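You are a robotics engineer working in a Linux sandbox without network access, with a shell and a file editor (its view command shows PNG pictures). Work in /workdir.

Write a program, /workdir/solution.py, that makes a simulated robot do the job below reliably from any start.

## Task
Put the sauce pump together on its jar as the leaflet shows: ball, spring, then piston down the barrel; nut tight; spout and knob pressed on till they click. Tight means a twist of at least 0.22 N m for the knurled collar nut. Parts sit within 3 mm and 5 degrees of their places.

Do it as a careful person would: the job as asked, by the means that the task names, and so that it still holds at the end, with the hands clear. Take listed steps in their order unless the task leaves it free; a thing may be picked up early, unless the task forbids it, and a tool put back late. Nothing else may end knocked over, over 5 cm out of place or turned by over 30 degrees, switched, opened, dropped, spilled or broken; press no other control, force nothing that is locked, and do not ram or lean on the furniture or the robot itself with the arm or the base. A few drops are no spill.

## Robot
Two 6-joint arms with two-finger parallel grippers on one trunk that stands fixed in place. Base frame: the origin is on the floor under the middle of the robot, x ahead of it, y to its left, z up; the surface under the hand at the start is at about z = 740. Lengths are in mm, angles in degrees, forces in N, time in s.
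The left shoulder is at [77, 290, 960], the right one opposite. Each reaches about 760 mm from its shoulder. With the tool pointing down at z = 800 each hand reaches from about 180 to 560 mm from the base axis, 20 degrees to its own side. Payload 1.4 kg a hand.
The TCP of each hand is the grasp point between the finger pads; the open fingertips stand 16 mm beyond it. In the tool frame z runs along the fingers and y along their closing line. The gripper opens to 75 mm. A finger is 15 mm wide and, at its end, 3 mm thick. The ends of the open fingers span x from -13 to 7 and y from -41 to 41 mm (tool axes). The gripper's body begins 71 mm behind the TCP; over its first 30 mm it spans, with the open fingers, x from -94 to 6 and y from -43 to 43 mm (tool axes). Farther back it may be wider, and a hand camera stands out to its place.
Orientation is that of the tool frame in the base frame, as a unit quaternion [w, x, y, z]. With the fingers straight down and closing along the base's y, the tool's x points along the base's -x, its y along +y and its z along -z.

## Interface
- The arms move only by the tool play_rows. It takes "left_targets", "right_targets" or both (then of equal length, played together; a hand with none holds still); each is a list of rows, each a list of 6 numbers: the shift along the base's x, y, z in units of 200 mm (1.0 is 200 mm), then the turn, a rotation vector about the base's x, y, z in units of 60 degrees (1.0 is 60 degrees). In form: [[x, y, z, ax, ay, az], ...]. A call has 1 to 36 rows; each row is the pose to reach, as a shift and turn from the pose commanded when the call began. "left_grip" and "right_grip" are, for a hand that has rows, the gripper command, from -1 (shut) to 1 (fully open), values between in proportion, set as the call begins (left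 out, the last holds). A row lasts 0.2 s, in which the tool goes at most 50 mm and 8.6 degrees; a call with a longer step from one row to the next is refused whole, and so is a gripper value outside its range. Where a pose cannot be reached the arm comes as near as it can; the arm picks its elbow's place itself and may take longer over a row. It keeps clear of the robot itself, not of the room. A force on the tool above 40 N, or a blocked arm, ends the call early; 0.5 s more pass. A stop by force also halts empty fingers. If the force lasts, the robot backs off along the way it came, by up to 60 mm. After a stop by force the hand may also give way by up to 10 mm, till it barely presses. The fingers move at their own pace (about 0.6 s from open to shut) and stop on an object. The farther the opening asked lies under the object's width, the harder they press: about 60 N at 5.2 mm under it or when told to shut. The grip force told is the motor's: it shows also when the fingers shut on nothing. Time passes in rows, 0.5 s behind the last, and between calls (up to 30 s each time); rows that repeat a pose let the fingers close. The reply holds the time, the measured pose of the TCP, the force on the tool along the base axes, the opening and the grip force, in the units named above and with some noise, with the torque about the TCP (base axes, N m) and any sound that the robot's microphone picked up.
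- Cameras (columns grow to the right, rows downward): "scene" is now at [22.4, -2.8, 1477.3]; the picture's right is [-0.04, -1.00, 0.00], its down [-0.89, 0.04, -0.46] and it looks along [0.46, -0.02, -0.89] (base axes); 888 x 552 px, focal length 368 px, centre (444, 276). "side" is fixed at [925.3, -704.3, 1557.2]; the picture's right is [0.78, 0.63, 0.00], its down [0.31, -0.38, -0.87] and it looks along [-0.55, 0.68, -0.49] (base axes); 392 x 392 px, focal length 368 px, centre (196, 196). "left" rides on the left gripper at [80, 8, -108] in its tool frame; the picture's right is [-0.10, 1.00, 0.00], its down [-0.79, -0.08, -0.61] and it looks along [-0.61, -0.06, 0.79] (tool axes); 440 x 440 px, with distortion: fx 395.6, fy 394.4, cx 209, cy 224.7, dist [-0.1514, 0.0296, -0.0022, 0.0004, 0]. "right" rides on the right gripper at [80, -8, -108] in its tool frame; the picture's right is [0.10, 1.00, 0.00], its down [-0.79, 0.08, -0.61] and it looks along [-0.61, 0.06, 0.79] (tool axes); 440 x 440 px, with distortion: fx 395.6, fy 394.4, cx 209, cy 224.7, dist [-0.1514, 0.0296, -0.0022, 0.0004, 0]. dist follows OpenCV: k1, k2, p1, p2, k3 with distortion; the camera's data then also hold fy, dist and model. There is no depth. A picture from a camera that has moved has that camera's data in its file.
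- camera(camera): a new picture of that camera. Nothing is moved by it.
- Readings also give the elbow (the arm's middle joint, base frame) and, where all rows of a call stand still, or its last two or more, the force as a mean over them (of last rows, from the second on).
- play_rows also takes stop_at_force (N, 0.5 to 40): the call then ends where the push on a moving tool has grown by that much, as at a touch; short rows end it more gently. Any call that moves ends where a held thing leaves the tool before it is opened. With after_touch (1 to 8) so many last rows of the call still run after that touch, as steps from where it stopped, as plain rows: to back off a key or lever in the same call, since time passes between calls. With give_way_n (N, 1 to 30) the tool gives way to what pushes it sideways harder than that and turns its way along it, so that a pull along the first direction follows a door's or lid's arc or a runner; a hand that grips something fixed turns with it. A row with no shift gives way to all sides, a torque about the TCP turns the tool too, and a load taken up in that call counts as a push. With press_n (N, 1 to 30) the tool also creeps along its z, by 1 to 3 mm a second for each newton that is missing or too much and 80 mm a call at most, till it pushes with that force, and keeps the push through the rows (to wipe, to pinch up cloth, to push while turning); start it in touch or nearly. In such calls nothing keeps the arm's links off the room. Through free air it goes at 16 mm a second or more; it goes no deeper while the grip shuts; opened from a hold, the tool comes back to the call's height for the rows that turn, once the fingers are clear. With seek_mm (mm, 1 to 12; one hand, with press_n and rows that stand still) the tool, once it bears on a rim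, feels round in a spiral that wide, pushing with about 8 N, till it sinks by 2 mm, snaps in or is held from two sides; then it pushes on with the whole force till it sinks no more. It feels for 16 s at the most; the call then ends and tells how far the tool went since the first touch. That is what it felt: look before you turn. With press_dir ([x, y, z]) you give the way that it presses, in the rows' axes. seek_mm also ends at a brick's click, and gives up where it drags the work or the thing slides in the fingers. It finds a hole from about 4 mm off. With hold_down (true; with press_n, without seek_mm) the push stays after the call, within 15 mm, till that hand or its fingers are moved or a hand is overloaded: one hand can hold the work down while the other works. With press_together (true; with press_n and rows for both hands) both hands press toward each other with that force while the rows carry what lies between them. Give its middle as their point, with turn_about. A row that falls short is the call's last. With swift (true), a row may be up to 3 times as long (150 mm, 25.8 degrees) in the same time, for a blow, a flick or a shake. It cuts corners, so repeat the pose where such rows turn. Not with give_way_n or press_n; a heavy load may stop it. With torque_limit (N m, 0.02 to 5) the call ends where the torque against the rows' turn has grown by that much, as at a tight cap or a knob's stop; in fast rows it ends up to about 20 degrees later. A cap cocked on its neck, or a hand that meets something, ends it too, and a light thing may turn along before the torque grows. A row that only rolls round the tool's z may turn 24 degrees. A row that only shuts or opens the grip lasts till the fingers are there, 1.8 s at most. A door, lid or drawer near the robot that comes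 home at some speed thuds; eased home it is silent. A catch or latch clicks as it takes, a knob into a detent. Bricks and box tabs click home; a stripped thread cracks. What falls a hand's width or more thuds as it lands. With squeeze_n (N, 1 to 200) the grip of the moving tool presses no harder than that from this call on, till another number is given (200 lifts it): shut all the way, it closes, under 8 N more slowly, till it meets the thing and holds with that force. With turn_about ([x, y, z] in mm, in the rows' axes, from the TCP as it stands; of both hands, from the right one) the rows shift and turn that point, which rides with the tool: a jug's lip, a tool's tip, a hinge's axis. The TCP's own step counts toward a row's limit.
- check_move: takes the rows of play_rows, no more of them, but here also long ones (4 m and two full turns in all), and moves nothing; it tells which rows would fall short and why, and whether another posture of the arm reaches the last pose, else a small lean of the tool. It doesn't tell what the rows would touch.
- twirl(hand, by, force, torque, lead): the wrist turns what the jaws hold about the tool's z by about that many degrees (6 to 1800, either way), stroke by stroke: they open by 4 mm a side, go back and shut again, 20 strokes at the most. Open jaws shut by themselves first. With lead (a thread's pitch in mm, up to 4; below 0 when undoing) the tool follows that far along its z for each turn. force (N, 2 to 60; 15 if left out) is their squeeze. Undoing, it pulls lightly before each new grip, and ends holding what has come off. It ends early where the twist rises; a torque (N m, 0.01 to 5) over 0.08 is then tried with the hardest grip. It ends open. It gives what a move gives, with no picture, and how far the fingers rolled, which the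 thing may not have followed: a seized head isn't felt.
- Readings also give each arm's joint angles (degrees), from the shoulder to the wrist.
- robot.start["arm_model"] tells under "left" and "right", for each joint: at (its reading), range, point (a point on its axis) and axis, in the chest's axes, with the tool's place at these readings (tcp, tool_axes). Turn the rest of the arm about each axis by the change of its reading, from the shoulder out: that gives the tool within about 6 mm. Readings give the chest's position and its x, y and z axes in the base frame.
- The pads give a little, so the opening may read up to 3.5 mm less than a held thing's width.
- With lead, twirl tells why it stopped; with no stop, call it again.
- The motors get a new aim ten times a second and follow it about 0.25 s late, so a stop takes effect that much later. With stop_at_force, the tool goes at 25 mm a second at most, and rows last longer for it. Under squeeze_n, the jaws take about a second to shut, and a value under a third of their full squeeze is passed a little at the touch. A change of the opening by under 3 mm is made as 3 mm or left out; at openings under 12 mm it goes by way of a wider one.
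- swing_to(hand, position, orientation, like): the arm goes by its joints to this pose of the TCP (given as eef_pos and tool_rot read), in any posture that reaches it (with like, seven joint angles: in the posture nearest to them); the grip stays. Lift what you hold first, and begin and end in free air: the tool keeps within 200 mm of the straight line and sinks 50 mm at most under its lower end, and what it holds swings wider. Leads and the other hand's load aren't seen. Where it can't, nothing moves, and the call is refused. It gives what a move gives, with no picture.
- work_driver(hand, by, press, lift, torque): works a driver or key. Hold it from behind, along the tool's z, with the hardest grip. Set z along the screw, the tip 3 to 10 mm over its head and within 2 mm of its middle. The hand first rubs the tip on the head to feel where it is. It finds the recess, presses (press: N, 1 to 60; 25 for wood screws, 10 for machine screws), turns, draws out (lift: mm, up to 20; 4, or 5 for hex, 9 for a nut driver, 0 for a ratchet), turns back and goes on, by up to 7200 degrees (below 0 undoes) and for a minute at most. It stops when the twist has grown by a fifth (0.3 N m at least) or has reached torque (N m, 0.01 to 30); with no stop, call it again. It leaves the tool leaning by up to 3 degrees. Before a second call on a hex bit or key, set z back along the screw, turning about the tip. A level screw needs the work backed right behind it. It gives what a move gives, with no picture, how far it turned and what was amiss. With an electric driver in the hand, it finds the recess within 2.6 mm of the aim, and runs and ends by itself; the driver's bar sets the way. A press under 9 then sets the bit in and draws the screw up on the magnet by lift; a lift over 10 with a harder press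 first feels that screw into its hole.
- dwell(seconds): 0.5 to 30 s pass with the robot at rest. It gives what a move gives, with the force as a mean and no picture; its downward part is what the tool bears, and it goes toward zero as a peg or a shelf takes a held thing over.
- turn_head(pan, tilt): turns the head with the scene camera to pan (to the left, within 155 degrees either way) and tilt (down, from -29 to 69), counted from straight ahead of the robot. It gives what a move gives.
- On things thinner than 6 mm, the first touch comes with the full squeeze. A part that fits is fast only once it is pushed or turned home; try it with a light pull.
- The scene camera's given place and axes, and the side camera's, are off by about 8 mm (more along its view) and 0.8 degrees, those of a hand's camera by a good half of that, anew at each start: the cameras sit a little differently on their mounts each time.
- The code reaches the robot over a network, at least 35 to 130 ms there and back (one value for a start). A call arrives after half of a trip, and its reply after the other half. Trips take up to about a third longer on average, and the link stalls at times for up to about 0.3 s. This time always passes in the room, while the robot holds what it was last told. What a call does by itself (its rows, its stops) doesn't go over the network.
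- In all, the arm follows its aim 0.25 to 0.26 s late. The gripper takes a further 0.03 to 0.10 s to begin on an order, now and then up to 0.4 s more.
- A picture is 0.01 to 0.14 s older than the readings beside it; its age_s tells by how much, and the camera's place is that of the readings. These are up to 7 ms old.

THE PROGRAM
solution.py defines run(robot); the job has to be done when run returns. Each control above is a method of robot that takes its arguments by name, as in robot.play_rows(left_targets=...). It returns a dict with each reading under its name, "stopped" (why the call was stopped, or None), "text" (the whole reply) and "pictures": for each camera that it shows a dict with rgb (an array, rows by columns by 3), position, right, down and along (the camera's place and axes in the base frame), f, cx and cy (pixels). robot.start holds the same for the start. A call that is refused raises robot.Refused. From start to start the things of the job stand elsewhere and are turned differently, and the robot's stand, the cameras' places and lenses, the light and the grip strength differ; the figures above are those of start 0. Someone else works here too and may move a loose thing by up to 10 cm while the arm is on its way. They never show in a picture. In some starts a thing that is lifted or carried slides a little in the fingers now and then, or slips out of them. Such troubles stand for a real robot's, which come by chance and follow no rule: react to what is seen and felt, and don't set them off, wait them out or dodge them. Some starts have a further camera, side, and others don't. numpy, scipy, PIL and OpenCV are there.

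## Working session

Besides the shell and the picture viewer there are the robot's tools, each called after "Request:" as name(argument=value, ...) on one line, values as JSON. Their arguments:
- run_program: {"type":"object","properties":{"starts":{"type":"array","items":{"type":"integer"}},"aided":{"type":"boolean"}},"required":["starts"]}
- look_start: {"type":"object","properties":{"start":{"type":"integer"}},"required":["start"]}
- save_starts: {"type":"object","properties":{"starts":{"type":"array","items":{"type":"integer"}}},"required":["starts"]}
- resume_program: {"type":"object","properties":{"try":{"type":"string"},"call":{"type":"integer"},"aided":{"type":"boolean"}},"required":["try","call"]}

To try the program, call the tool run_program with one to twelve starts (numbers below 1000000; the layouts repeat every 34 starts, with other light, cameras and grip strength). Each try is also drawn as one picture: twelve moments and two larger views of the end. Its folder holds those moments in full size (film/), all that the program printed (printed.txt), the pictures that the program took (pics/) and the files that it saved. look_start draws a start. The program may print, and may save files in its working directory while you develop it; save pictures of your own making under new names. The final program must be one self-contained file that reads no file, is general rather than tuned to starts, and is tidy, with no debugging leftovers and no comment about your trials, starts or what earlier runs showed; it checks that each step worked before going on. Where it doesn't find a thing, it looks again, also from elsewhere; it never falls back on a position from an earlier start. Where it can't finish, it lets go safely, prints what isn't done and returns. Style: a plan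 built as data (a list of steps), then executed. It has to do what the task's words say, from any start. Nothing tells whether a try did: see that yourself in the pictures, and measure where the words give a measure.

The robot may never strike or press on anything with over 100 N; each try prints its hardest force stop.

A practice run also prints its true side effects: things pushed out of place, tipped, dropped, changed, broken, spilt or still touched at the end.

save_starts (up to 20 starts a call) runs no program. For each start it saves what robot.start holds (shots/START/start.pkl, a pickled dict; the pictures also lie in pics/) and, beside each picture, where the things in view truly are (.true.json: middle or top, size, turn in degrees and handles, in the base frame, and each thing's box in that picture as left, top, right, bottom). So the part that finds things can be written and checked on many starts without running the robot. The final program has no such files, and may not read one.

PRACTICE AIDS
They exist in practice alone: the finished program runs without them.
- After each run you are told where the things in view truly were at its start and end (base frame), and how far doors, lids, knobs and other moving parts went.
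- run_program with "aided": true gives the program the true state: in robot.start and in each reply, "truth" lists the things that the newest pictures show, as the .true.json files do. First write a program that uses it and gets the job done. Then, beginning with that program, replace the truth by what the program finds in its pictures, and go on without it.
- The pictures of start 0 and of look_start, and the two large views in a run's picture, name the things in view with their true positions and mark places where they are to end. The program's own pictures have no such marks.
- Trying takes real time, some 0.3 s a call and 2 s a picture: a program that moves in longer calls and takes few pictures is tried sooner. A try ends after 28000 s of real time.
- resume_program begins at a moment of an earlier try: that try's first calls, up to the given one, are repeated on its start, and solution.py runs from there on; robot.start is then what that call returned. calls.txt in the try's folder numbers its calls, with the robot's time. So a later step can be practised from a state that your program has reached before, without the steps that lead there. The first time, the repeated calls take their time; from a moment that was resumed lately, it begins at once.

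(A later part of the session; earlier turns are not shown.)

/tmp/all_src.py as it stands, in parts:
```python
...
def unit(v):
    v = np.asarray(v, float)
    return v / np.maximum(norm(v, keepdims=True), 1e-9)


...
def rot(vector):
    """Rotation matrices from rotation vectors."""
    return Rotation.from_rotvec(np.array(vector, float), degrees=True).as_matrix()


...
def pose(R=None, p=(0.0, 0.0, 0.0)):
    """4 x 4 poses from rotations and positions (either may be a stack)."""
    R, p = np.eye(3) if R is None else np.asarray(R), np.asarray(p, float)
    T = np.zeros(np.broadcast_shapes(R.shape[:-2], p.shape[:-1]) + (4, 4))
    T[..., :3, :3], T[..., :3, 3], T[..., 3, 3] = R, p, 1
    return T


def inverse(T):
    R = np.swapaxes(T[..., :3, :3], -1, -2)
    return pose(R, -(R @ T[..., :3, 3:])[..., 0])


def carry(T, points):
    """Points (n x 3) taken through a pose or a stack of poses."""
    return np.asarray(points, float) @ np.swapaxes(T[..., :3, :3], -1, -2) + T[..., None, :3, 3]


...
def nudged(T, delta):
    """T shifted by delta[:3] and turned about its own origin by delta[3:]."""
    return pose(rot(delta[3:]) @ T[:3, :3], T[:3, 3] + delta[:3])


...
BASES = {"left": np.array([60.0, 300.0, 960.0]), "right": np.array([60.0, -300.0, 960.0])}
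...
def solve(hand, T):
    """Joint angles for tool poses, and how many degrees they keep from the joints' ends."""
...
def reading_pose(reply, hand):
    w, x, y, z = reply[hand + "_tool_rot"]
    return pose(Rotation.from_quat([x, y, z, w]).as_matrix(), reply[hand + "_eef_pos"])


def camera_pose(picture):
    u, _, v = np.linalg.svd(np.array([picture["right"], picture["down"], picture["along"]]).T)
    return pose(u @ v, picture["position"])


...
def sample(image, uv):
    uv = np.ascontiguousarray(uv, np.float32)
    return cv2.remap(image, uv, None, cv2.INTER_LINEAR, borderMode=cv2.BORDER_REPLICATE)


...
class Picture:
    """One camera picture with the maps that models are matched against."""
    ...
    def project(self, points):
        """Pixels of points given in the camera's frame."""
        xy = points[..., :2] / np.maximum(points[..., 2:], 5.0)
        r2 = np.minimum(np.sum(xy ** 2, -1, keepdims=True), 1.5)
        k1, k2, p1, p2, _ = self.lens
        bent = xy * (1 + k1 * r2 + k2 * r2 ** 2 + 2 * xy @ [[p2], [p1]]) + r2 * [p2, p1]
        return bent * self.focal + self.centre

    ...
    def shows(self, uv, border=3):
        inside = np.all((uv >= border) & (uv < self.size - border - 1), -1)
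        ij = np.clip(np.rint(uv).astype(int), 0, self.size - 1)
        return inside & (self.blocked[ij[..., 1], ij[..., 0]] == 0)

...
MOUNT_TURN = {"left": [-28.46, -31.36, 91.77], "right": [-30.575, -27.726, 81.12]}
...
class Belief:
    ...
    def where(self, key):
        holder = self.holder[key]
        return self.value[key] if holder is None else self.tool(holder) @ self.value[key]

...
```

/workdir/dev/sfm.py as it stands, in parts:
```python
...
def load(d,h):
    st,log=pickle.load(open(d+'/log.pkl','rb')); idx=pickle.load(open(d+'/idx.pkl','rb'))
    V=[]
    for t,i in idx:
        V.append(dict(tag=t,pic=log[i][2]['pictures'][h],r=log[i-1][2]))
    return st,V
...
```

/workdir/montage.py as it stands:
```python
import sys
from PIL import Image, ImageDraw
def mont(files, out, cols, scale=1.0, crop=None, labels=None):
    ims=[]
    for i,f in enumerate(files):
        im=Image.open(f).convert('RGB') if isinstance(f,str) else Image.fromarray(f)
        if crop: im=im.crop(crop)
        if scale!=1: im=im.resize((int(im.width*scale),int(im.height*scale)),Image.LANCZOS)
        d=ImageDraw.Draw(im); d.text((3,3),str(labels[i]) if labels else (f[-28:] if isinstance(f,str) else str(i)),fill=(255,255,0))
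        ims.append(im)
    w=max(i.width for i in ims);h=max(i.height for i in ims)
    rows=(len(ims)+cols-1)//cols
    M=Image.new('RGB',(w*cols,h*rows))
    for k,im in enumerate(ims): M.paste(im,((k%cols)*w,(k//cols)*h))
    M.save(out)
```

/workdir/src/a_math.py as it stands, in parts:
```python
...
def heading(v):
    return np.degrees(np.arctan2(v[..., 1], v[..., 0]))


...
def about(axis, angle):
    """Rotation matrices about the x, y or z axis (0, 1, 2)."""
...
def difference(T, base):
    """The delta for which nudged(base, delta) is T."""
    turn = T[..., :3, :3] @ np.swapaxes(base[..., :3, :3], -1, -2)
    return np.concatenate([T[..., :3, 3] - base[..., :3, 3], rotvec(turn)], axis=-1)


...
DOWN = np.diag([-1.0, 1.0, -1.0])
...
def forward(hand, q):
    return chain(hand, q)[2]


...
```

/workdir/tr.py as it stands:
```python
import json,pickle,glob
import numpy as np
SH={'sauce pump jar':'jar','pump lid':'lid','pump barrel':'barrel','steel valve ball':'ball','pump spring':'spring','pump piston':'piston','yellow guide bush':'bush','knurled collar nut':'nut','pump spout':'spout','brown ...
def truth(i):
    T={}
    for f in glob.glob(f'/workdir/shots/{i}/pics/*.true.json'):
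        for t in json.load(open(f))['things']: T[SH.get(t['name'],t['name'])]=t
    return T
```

View /workdir/v/a.png

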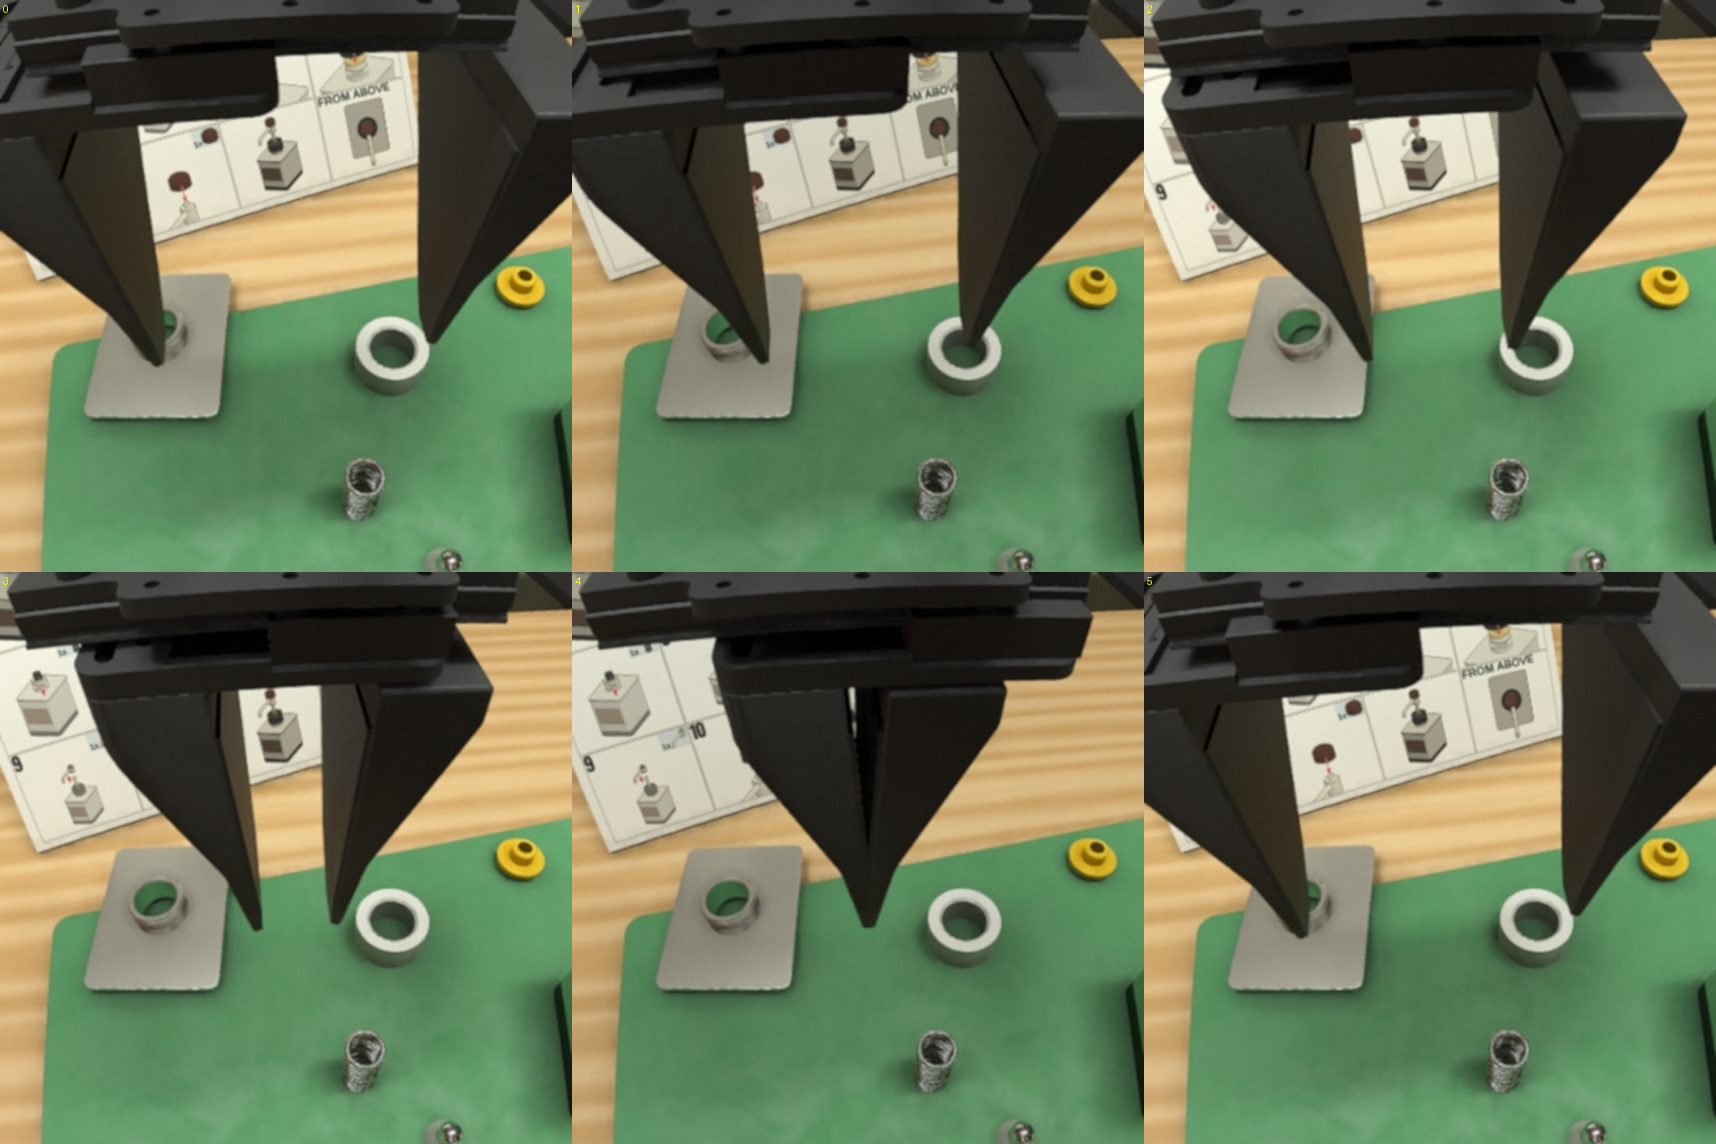

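```bash
cd /workdir && cat > dev/fingerfit.py <<'E'
exec(open('dev/lib.py').read())
from scipy.optimize import least_squares
from scipy.sparse import lil_matrix
data=[]  # (mount id, hand, gap, Picture, nominal)
mounts=[]
def nominal(st,h):
    tool=reading_pose(st,h); cam=inverse(tool)@camera_pose(st['pictures'][h]); return pose(rot(MOUNT_TURN[h]),cam[:3,3]),cam
for s in range(34):
    st=pickle.load(open(f'shots/{s}/start.pkl','rb'))
    for h in BASES:
        N,cam=nominal(st,h); mounts.append((s,h,N))
        data.append((len(mounts)-1,h,75.0,Picture(h,st['pictures'][h],np.ones(3,np.float32))))
P=np.array([m[2][:3,3] for m in mounts]); print(P[::2].mean(0),P[::2].std(0),P[1::2].mean(0),P[1::2].std(0))
for s in (2,15):
    st,log=pickle.load(open(f'runs/008_start{s}/log.pkl','rb')); idx,T=pickle.load(open(f'runs/008_start{s}/idx.pkl','rb'))
    for n,h,i in idx:
        if n=='gap': data.append((2*s+(h=='right'),h,log[i-1][2][h+'_finger_gap'],Picture(h,log[i][2]['pictures'][h],np.ones(3,np.float32))))
ZB=np.array([16,12,6,0,-10,-20,-32.]); ZF=np.array([16,12,6,0,-6,-12,-20,-30,-40.])
par0=np.r_[-5+(ZB-16)*1.03, np.interp(-ZF,[-16,10,30,48],[3,10,20,33]), 6,0, 16,0]
def model(par,gap):
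    xb=par[:len(ZB)]; t=par[len(ZB):len(ZB)+len(ZF)]; xf,slope,zt,dy=par[-4:]
    rows=[]
    for s in (-1,1):
        y=gap/2+dy
        if gap>10:
            z=np.arange(14,-31,-1.5); p=np.c_[np.interp(-z,-ZB,xb),np.full(len(z),s*y),z]
            rows.append(np.c_[p,np.tile([-.7,0,-.7],(len(z),1)),np.tile([0,-s,0],(len(z),1))])
        z=np.arange(15,-39,-1.5); tt=np.interp(-z,-ZF,t)
        p=np.c_[xf+slope*(z-16)/50,s*(y+tt),z]
        d=np.c_[0*z,s*(np.interp(-z+.5,-ZF,t)-np.interp(-z-.5,-ZF,t)),-1+0*z]
        rows.append(np.c_[p,unit(d),np.tile([0,s,0],(len(z),1))])
        p=np.c_[[xf]*3,s*(y+t[0]*np.array([.3,.5,.7])),[zt]*3]
        rows.append(np.c_[p,np.tile([0,1,0],(3,1)),np.tile([0,0,1],(3,1))])
    return np.vstack(rows)
def lines(pic,C,rows):
    X=inverse(C); pts=carry(X,rows[:,:3]); uv=pic.project(pts)
    a,o=[pic.project(pts+.2*rows[:,k:k+3]@X[:3,:3].T)-uv for k in(3,6)]
    n=unit(a[:,::-1]*[1,-1]); return uv,n*np.where((n*o).sum(-1)<0,-1,1)[:,None]
par=par0.copy(); D=np.zeros((len(mounts),6)); SG=np.r_[[3.5]*3,[.45]*3]
def match(k,width):
    m,h,gap,pic=data[k]; uv,n=lines(pic,nudged(mounts[m][2],D[m]),model(par,gap))
    off=np.arange(-width,width+.1,.5)
    g=pic.rgb.mean(-1); g=cv2.GaussianBlur(g,(0,0),.7)
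    line=uv[:,None]+off[:,None]*n[:,None]
    v=sample(g,line); dv=np.gradient(v,axis=1)
    dark=sample(g,line-3*n[:,None])<60
    sc=dv*dark/(v+60); j=sc[:,1:-1].argmax(1)+1; i=np.arange(len(j))
    for _ in range(2): j=np.clip(j+np.where(dv[i,np.minimum(j+1,len(off)-1)]>dv[i,j],1,np.where(dv[i,j-1]>dv[i,j],-1,0)),1,len(off)-2)
    l,c,r=dv[i,j-1],dv[i,j],dv[i,j+1]
    o=off[j]+.25*np.clip((r-l)/np.maximum(2*c-l-r,1e-3),-2,2)
    ok=(c>4)&dark[i,j]&pic.shows(uv)
    return uv+o[:,None]*n,n,ok
for it,width in enumerate((25,18,10,6,4,3,2.5)):
    M=[match(k,width) for k in range(len(data))]
    for inner in range(4):
        n=len(par)+6*len(mounts); A=np.zeros((n,n)); b=np.zeros(n); res=[]
        for (m,h,gap,pic),(q,nn,ok) in zip(data,M):
            f=lambda p,d:((lines(pic,nudged(mounts[m][2],d),model(p,gap))[0]-q)*nn).sum(-1)[ok]
            r=f(par,D[m]); J=[(f(par+1e-2*e,D[m])-r)/1e-2 for e in np.eye(len(par))] if it>0 else [0*r]*len(par)
            J=np.array(J+[(f(par,D[m]+1e-2*e)-r)/1e-2 for e in np.eye(6)]).T
            w=1/(1+(r/max(.5,width/6))**2)/.5**2*.3
            ii=np.r_[np.arange(len(par)),len(par)+6*m+np.arange(6)]
            A[np.ix_(ii,ii)]+=J.T*w@J; b[ii]-=J.T*w@r; res.append(r)
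        pr=np.r_[np.full(len(par),1/3**2),np.tile(1/SG**2,len(mounts))]; pr[len(par)-2]=1/.1**2; pr[len(par)-1]=1/.3**2
        x=np.r_[par-par0,D.ravel()]
        d=np.linalg.solve(A+np.diag(pr),b-pr*x); par+=d[:len(par)]; D+=d[len(par):].reshape(-1,6)
        if it>0 and inner==1: break
    r=np.concatenate(res); print(it,len(r),np.median(np.abs(r)),par)
print('D mean',D[::2].mean(0),D[1::2].mean(0),'std',D.std(0))
pickle.dump((par,D),open('/tmp/fing.pkl','wb'))
ims=[]
for k in (0,1,7,20,33,69,70,72,76):
    m,h,gap,pic=data[k]; uv,n=lines(pic,nudged(mounts[m][2],D[m]),model(par,gap))
    im=cv2.resize((255*(pic.rgb/255)**.5).astype(np.uint8),None,fx=1.5,fy=1.5)
    for u in uv: cv2.circle(im,tuple(np.rint((u+.5)*1.5-.5).astype(int).tolist()),1,(255,0,0),-1)
    ims.append(np.ascontiguousarray(im[::-1,::-1][:480]))
mont(ims,'v/a.png',3)
E
time python3 dev/fingerfit.py
```

```text
[  79.88    7.8  -108.58] [0.39 0.33 0.23] [  79.85   -7.82 -108.09] [0.39 0.35 0.26]
0 10145 1.371715174590936 [ -5.    -9.12 -15.3  -21.48 -31.78 -42.08 -54.44   3.     4.08   5.69   7.31   8.92  11.    15.    20.    27.22   6.     0.    16.     0.  ]
1 10138 0.42965517414872834 [-12.97 -17.05 -22.36 -25.79 -31.21 -36.87 -44.7    1.52   2.17   3.17   4.11   5.63   7.47  10.56  14.33  15.91   7.26  -0.18  16.63   0.73]
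2 10581 0.26559400667412575 [-11.09 -15.18 -19.49 -23.25 -29.71 -36.2  -44.03   1.62   2.25   3.26   4.19   4.91   6.64   9.77  14.04  18.28   6.68  -0.75  16.35   0.75]
3 10568 0.20405476535755196 [ -9.51 -13.26 -18.54 -22.39 -28.63 -35.01 -42.85   1.92   2.54   3.44   4.43   5.2    6.27   9.32  13.14  17.04   5.74  -1.47  16.11   0.72]
4 10601 0.1566117524574932 [ -8.83 -12.46 -17.95 -22.15 -28.38 -34.82 -42.58   2.11   2.75   3.63   4.53   5.41   6.31   9.23  13.03  16.78   5.19  -1.82  16.08   0.71]
5 10604 0.14471413093981889 [ -8.64 -12.31 -17.86 -22.19 -28.47 -34.87 -42.78   2.16   2.81   3.72   4.63   5.54   6.49   9.45  13.3   17.12   5.1   -1.57  16.04   0.7 ]
6 10579 0.13552361307366373 [ -8.66 -12.29 -17.87 -22.18 -28.43 -34.92 -42.94   2.15   2.83   3.75   4.69   5.62   6.62   9.64  13.55  17.42   5.14  -1.32  16.03   0.69]
D mean [-0.58  0.27  0.33 -0.08 -0.03  0.02] [ 0.14 -0.57  0.02  0.21  0.04 -0.08] std [3.68 2.64 5.26 0.32 0.22 0.19]
real	0m28.662s
user	0m26.076s
sys	0m2.526s
```

View /workdir/v/a.png

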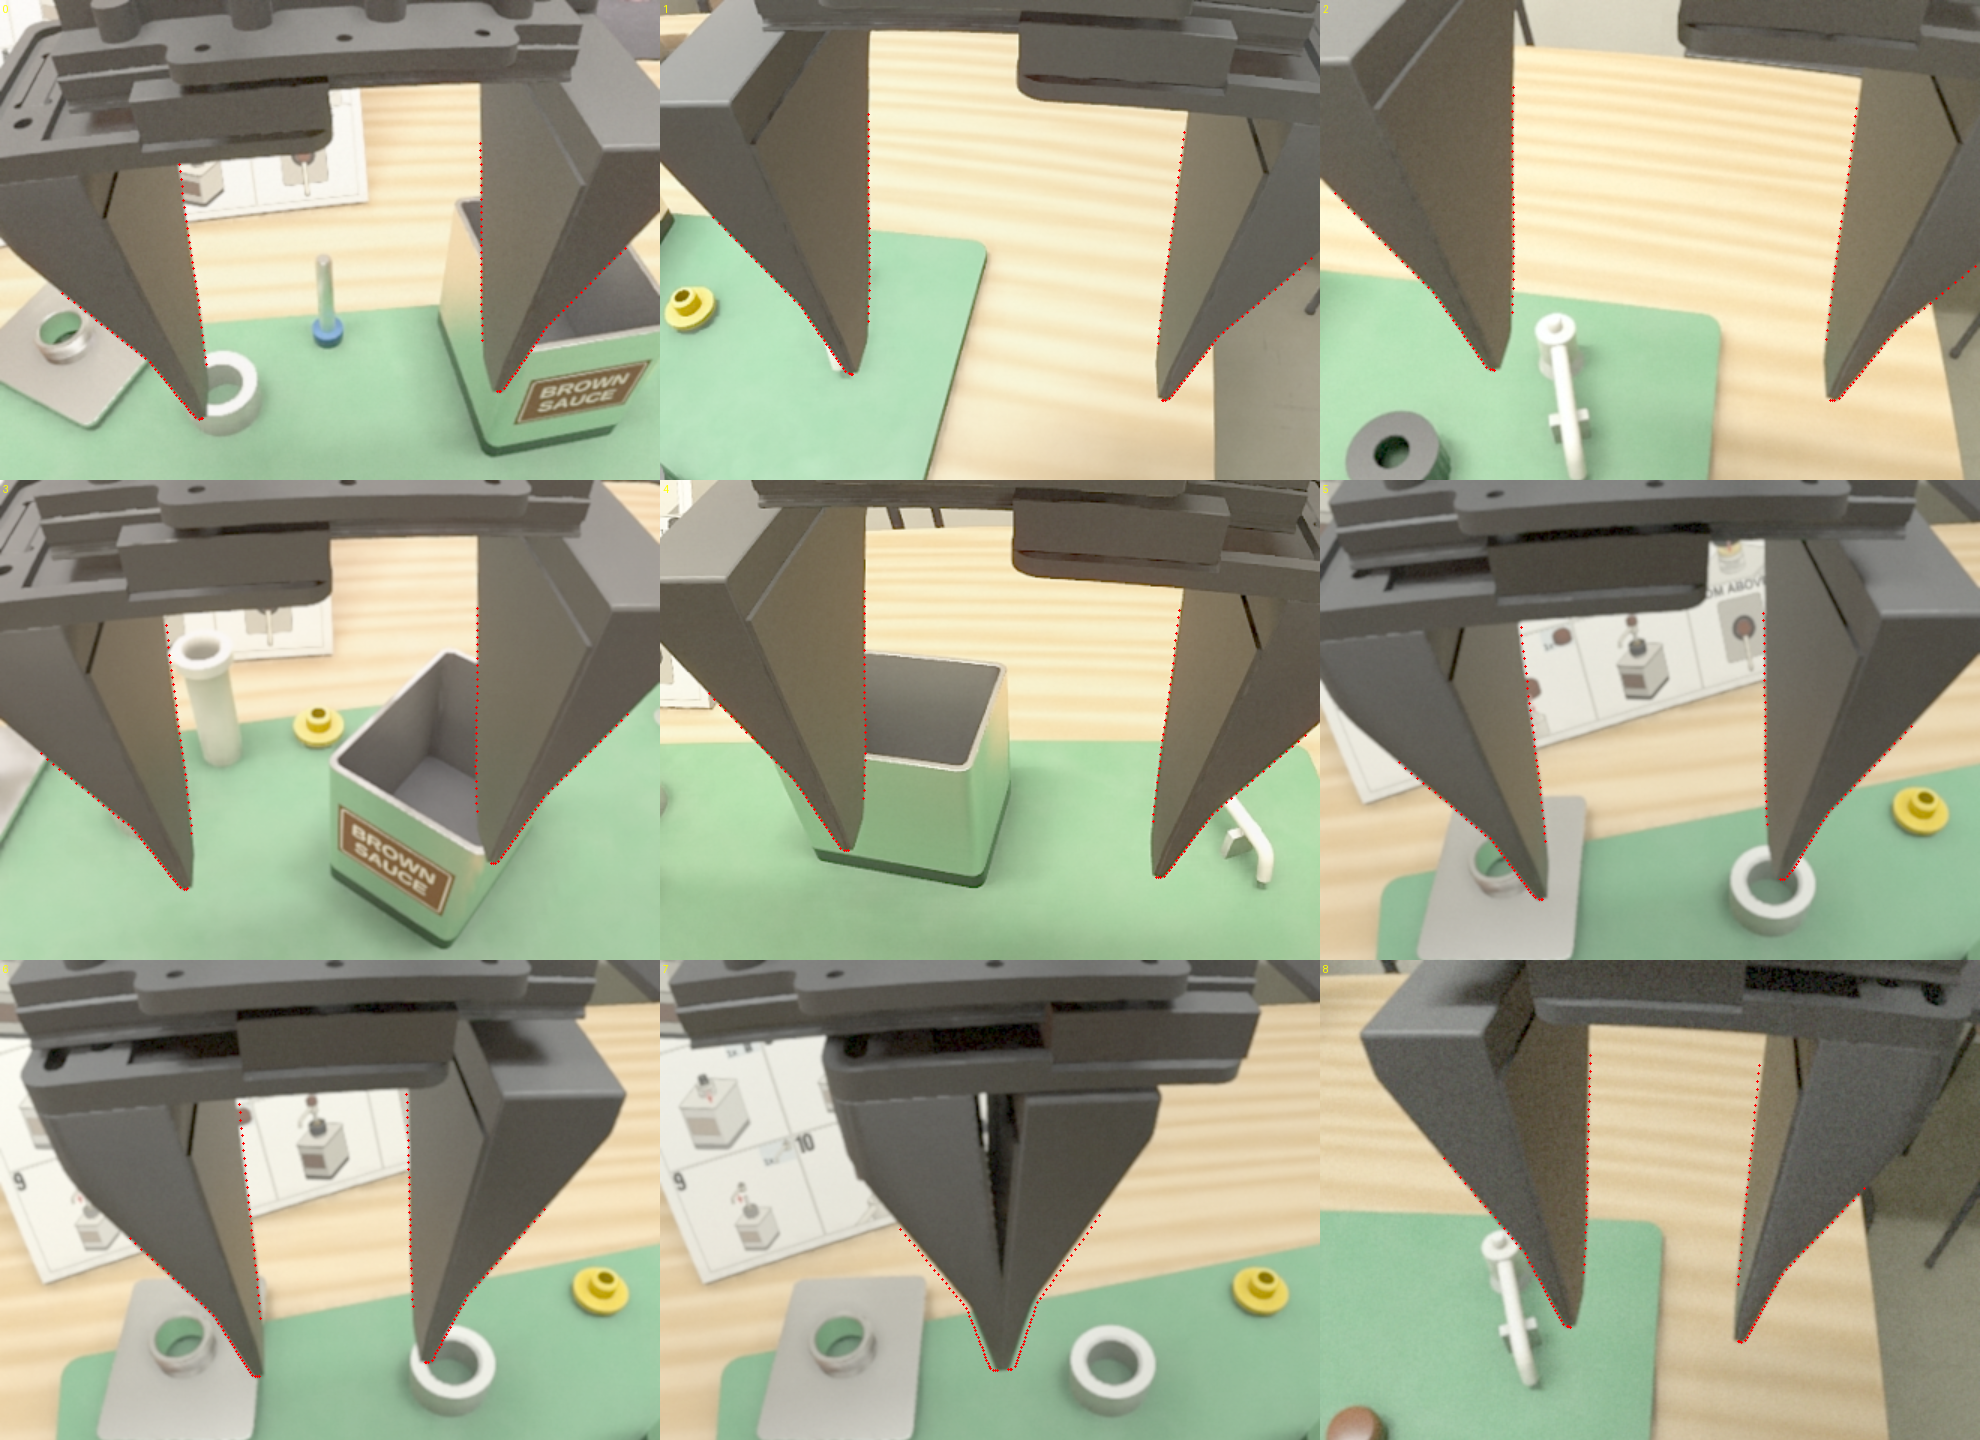

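```bash
cd /workdir && sed -i "s/if n=='gap': data.append/if n=='gap' and log[i-1][2][h+'_finger_gap']>5: data.append/; s/(25,18,10,6,4,3,2.5)/(25,18,10,6,4,3,2.5,2.5,2.5)/; s/for k in (0,1,7,20,33,69,70,72,76)/for k in (0,1)/" dev/fingerfit.py && cat >> dev/fingerfit.py <<'E'
Dc=np.array([np.r_[m[2][:3,:3].T@d[:3],m[2][:3,:3].T@d[3:]] for m,d in zip(mounts,D)])
print('cam axes std',Dc.std(0),'mean',Dc.mean(0),'max',np.abs(Dc).max(0))
E
python3 dev/fingerfit.py | tail -4
```

```text
7 10254 0.12252078798114004 [ -8.71 -12.37 -17.96 -22.29 -28.52 -35.05 -43.13   2.14   2.85   3.8    4.78   5.73   6.81   9.93  13.91  17.88   5.06  -0.97  16.01   0.74]
8 10255 0.12300555261996095 [ -8.67 -12.32 -17.94 -22.25 -28.5  -35.01 -43.11   2.15   2.85   3.81   4.79   5.74   6.81   9.94  13.92  17.88   5.06  -0.97  16.01   0.73]
D mean [-0.57  0.34  0.17 -0.04 -0.04  0.02] [ 0.15 -0.67 -0.14  0.17  0.04 -0.09] std [3.71 2.67 5.26 0.3  0.22 0.19]
cam axes std [2.7  2.88 5.75 0.22 0.23 0.26] mean [-0.13  0.12  0.11  0.01 -0.02 -0.06] max [ 8.84  7.24 13.22  0.55  0.65  0.78]
```

```bash
cd /workdir && cat > dev/p7.py <<'E'
import pickle
def run(robot):
    h='left'; r=robot.start; cmd=[reading_pose(r,h)]; log=[]
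    def play(qs,tag):
        Ts=forward(h,np.array(qs)); rows=difference(Ts,cmd[0])/np.r_[[200]*3,[60]*3]
        r=robot.play_rows(left_targets=rows.tolist()); cmd[0]=Ts[-1]
        q=solve(h,reading_pose(r,h))[0]
        log.append((tag,np.array(qs),q,r['left_ft_force'],r['left_moment'],r['time_s'],r['left_joint angles'])); return q
    q=solve(h,cmd[0])[0]; rng=np.random.RandomState(1)
    for p,lean in (([430,130,985],30),([330,330,920],15)):
        az=heading(np.array(p)-BASES[h]); q1=solve(h,pose(about(2,az)@about(1,-lean)@DOWN,p))[0]
        play([q+(q1-q)*t for t in np.r_[np.arange(1,13)/12,1,1]],'go'); q=q1
        for d in np.r_[np.arange(1,9),np.arange(7,-9,-1),np.arange(-7,1)]*.15:
            play([q+d*np.array([1,1,-1,1,1,1])],'loop')
        for k in range(8):
            play([q+rng.randn(6)*.7]*2,'plain')
        for k in range(8):
            c=q+rng.randn(6)*.7
            play([c+a*np.array([1,1,-1,1,1,1]) for a in np.linspace(.9,0,10)*(-1)**np.arange(10)],'dither')
        for k in range(6):
            c=q+rng.randn(6)*.7
            play([c+a*np.array([1,1,-1,1,1,1]) for a in np.repeat(np.linspace(.7,0,8)*(-1)**np.arange(8),2)],'dither2')
    pickle.dump(log,open('fr.pkl','wb'))
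E
cat src/a_math.py dev/p7.py > solution.py
```

```text
(no output)
```

Request:
run_program(starts=[2,15])

```text
start 2: the program ran to its end; ended at 166 s after 110 calls; force stops 0; side effects: none; picture: runs/011_start2/film.png
truly, at the start (base frame, mm): sauce pump jar middle [298.0, 121.0, 810.0], turned -17.0 degrees; pump lid middle [478.0, 456.0, 766.0], turned -99.0 degrees; pump barrel middle [220.0, 304.0, 805.0], turned -90.0 degrees; steel valve ball middle [278.0, 283.0, 772.0], turned -87.0 degrees; pump spring middle [328.0, 328.0, 782.0], turned -166.0 degrees; pump piston middle [373.0, -1.0, 793.0], turned 114.0 degrees; yellow guide bush middle [475.0, 149.0, 762.0], turned 178.0 degrees; knurled collar nut middle [257.0, -120.0, 765.0], turned 65.0 degrees; pump spout middle [431.0, -195.0, 779.0], turned -67.0 degrees; brown pump knob middle [335.0, -111.0, 760.0], turned -151.0 degrees; green pump board middle [365.0, 127.0, 759.0], turned -87.0 degrees; sauce pump leaflet middle [718.0, 399.0, 873.0], turned -77.0 degrees
truly, at the end (base frame, mm): sauce pump jar middle [298.0, 121.0, 810.0], turned -17.0 degrees; pump lid middle [478.0, 456.0, 766.0], turned -99.0 degrees; pump barrel middle [220.0, 304.0, 805.0], turned -90.0 degrees; steel valve ball middle [278.0, 283.0, 772.0], turned -87.0 degrees; pump spring middle [328.0, 328.0, 782.0], turned -166.0 degrees; pump piston middle [373.0, -1.0, 793.0], turned 114.0 degrees; yellow guide bush middle [475.0, 149.0, 762.0], turned 178.0 degrees; knurled collar nut middle [257.0, -120.0, 765.0], turned 65.0 degrees; pump spout middle [431.0, -195.0, 779.0], turned -67.0 degrees; brown pump knob middle [335.0, -111.0, 760.0], turned -151.0 degrees; green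 pump board middle [365.0, 127.0, 759.0], turned -87.0 degrees; sauce pump leaflet middle [718.0, 399.0, 873.0], turned -77.0 degrees

start 15: the program ran to its end; ended at 169 s after 110 calls; force stops 0; side effects: none; picture: runs/011_start15/film.png
truly, at the start (base frame, mm): sauce pump jar middle [430.0, 116.0, 810.0], turned 180.0 degrees; pump lid middle [376.0, 522.0, 766.0], turned -169.0 degrees; pump barrel middle [221.0, 226.0, 805.0], turned 39.0 degrees; steel valve ball middle [260.0, 306.0, 772.0], turned -87.0 degrees; pump spring middle [483.0, 318.0, 782.0], turned 108.0 degrees; pump piston middle [471.0, -68.0, 793.0], turned 145.0 degrees; yellow guide bush middle [317.0, 285.0, 762.0], turned -151.0 degrees; knurled collar nut middle [221.0, -133.0, 765.0], turned -143.0 degrees; pump spout middle [419.0, -169.0, 779.0], turned -67.0 degrees; brown pump knob middle [457.0, -230.0, 760.0], turned -87.0 degrees; green pump board middle [349.0, 151.0, 759.0], turned -87.0 degrees
truly, at the end (base frame, mm): sauce pump jar middle [430.0, 116.0, 810.0], turned 180.0 degrees; pump lid middle [376.0, 522.0, 766.0], turned -169.0 degrees; pump barrel middle [221.0, 226.0, 805.0], turned 39.0 degrees; steel valve ball middle [260.0, 306.0, 772.0], turned -87.0 degrees; pump spring middle [483.0, 318.0, 782.0], turned 108.0 degrees; pump piston middle [471.0, -68.0, 793.0], turned 145.0 degrees; yellow guide bush middle [317.0, 285.0, 762.0], turned -151.0 degrees; knurled collar nut middle [221.0, -133.0, 765.0], turned -143.0 degrees; pump spout middle [419.0, -169.0, 779.0], turned -67.0 degrees; brown pump knob middle [457.0, -230.0, 760.0], turned -87.0 degrees; green pump board middle [349.0, 151.0, 759.0], turned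 -87.0 degrees; sauce pump leaflet middle [721.0, 442.0, 873.0], turned -89.0 degrees
```

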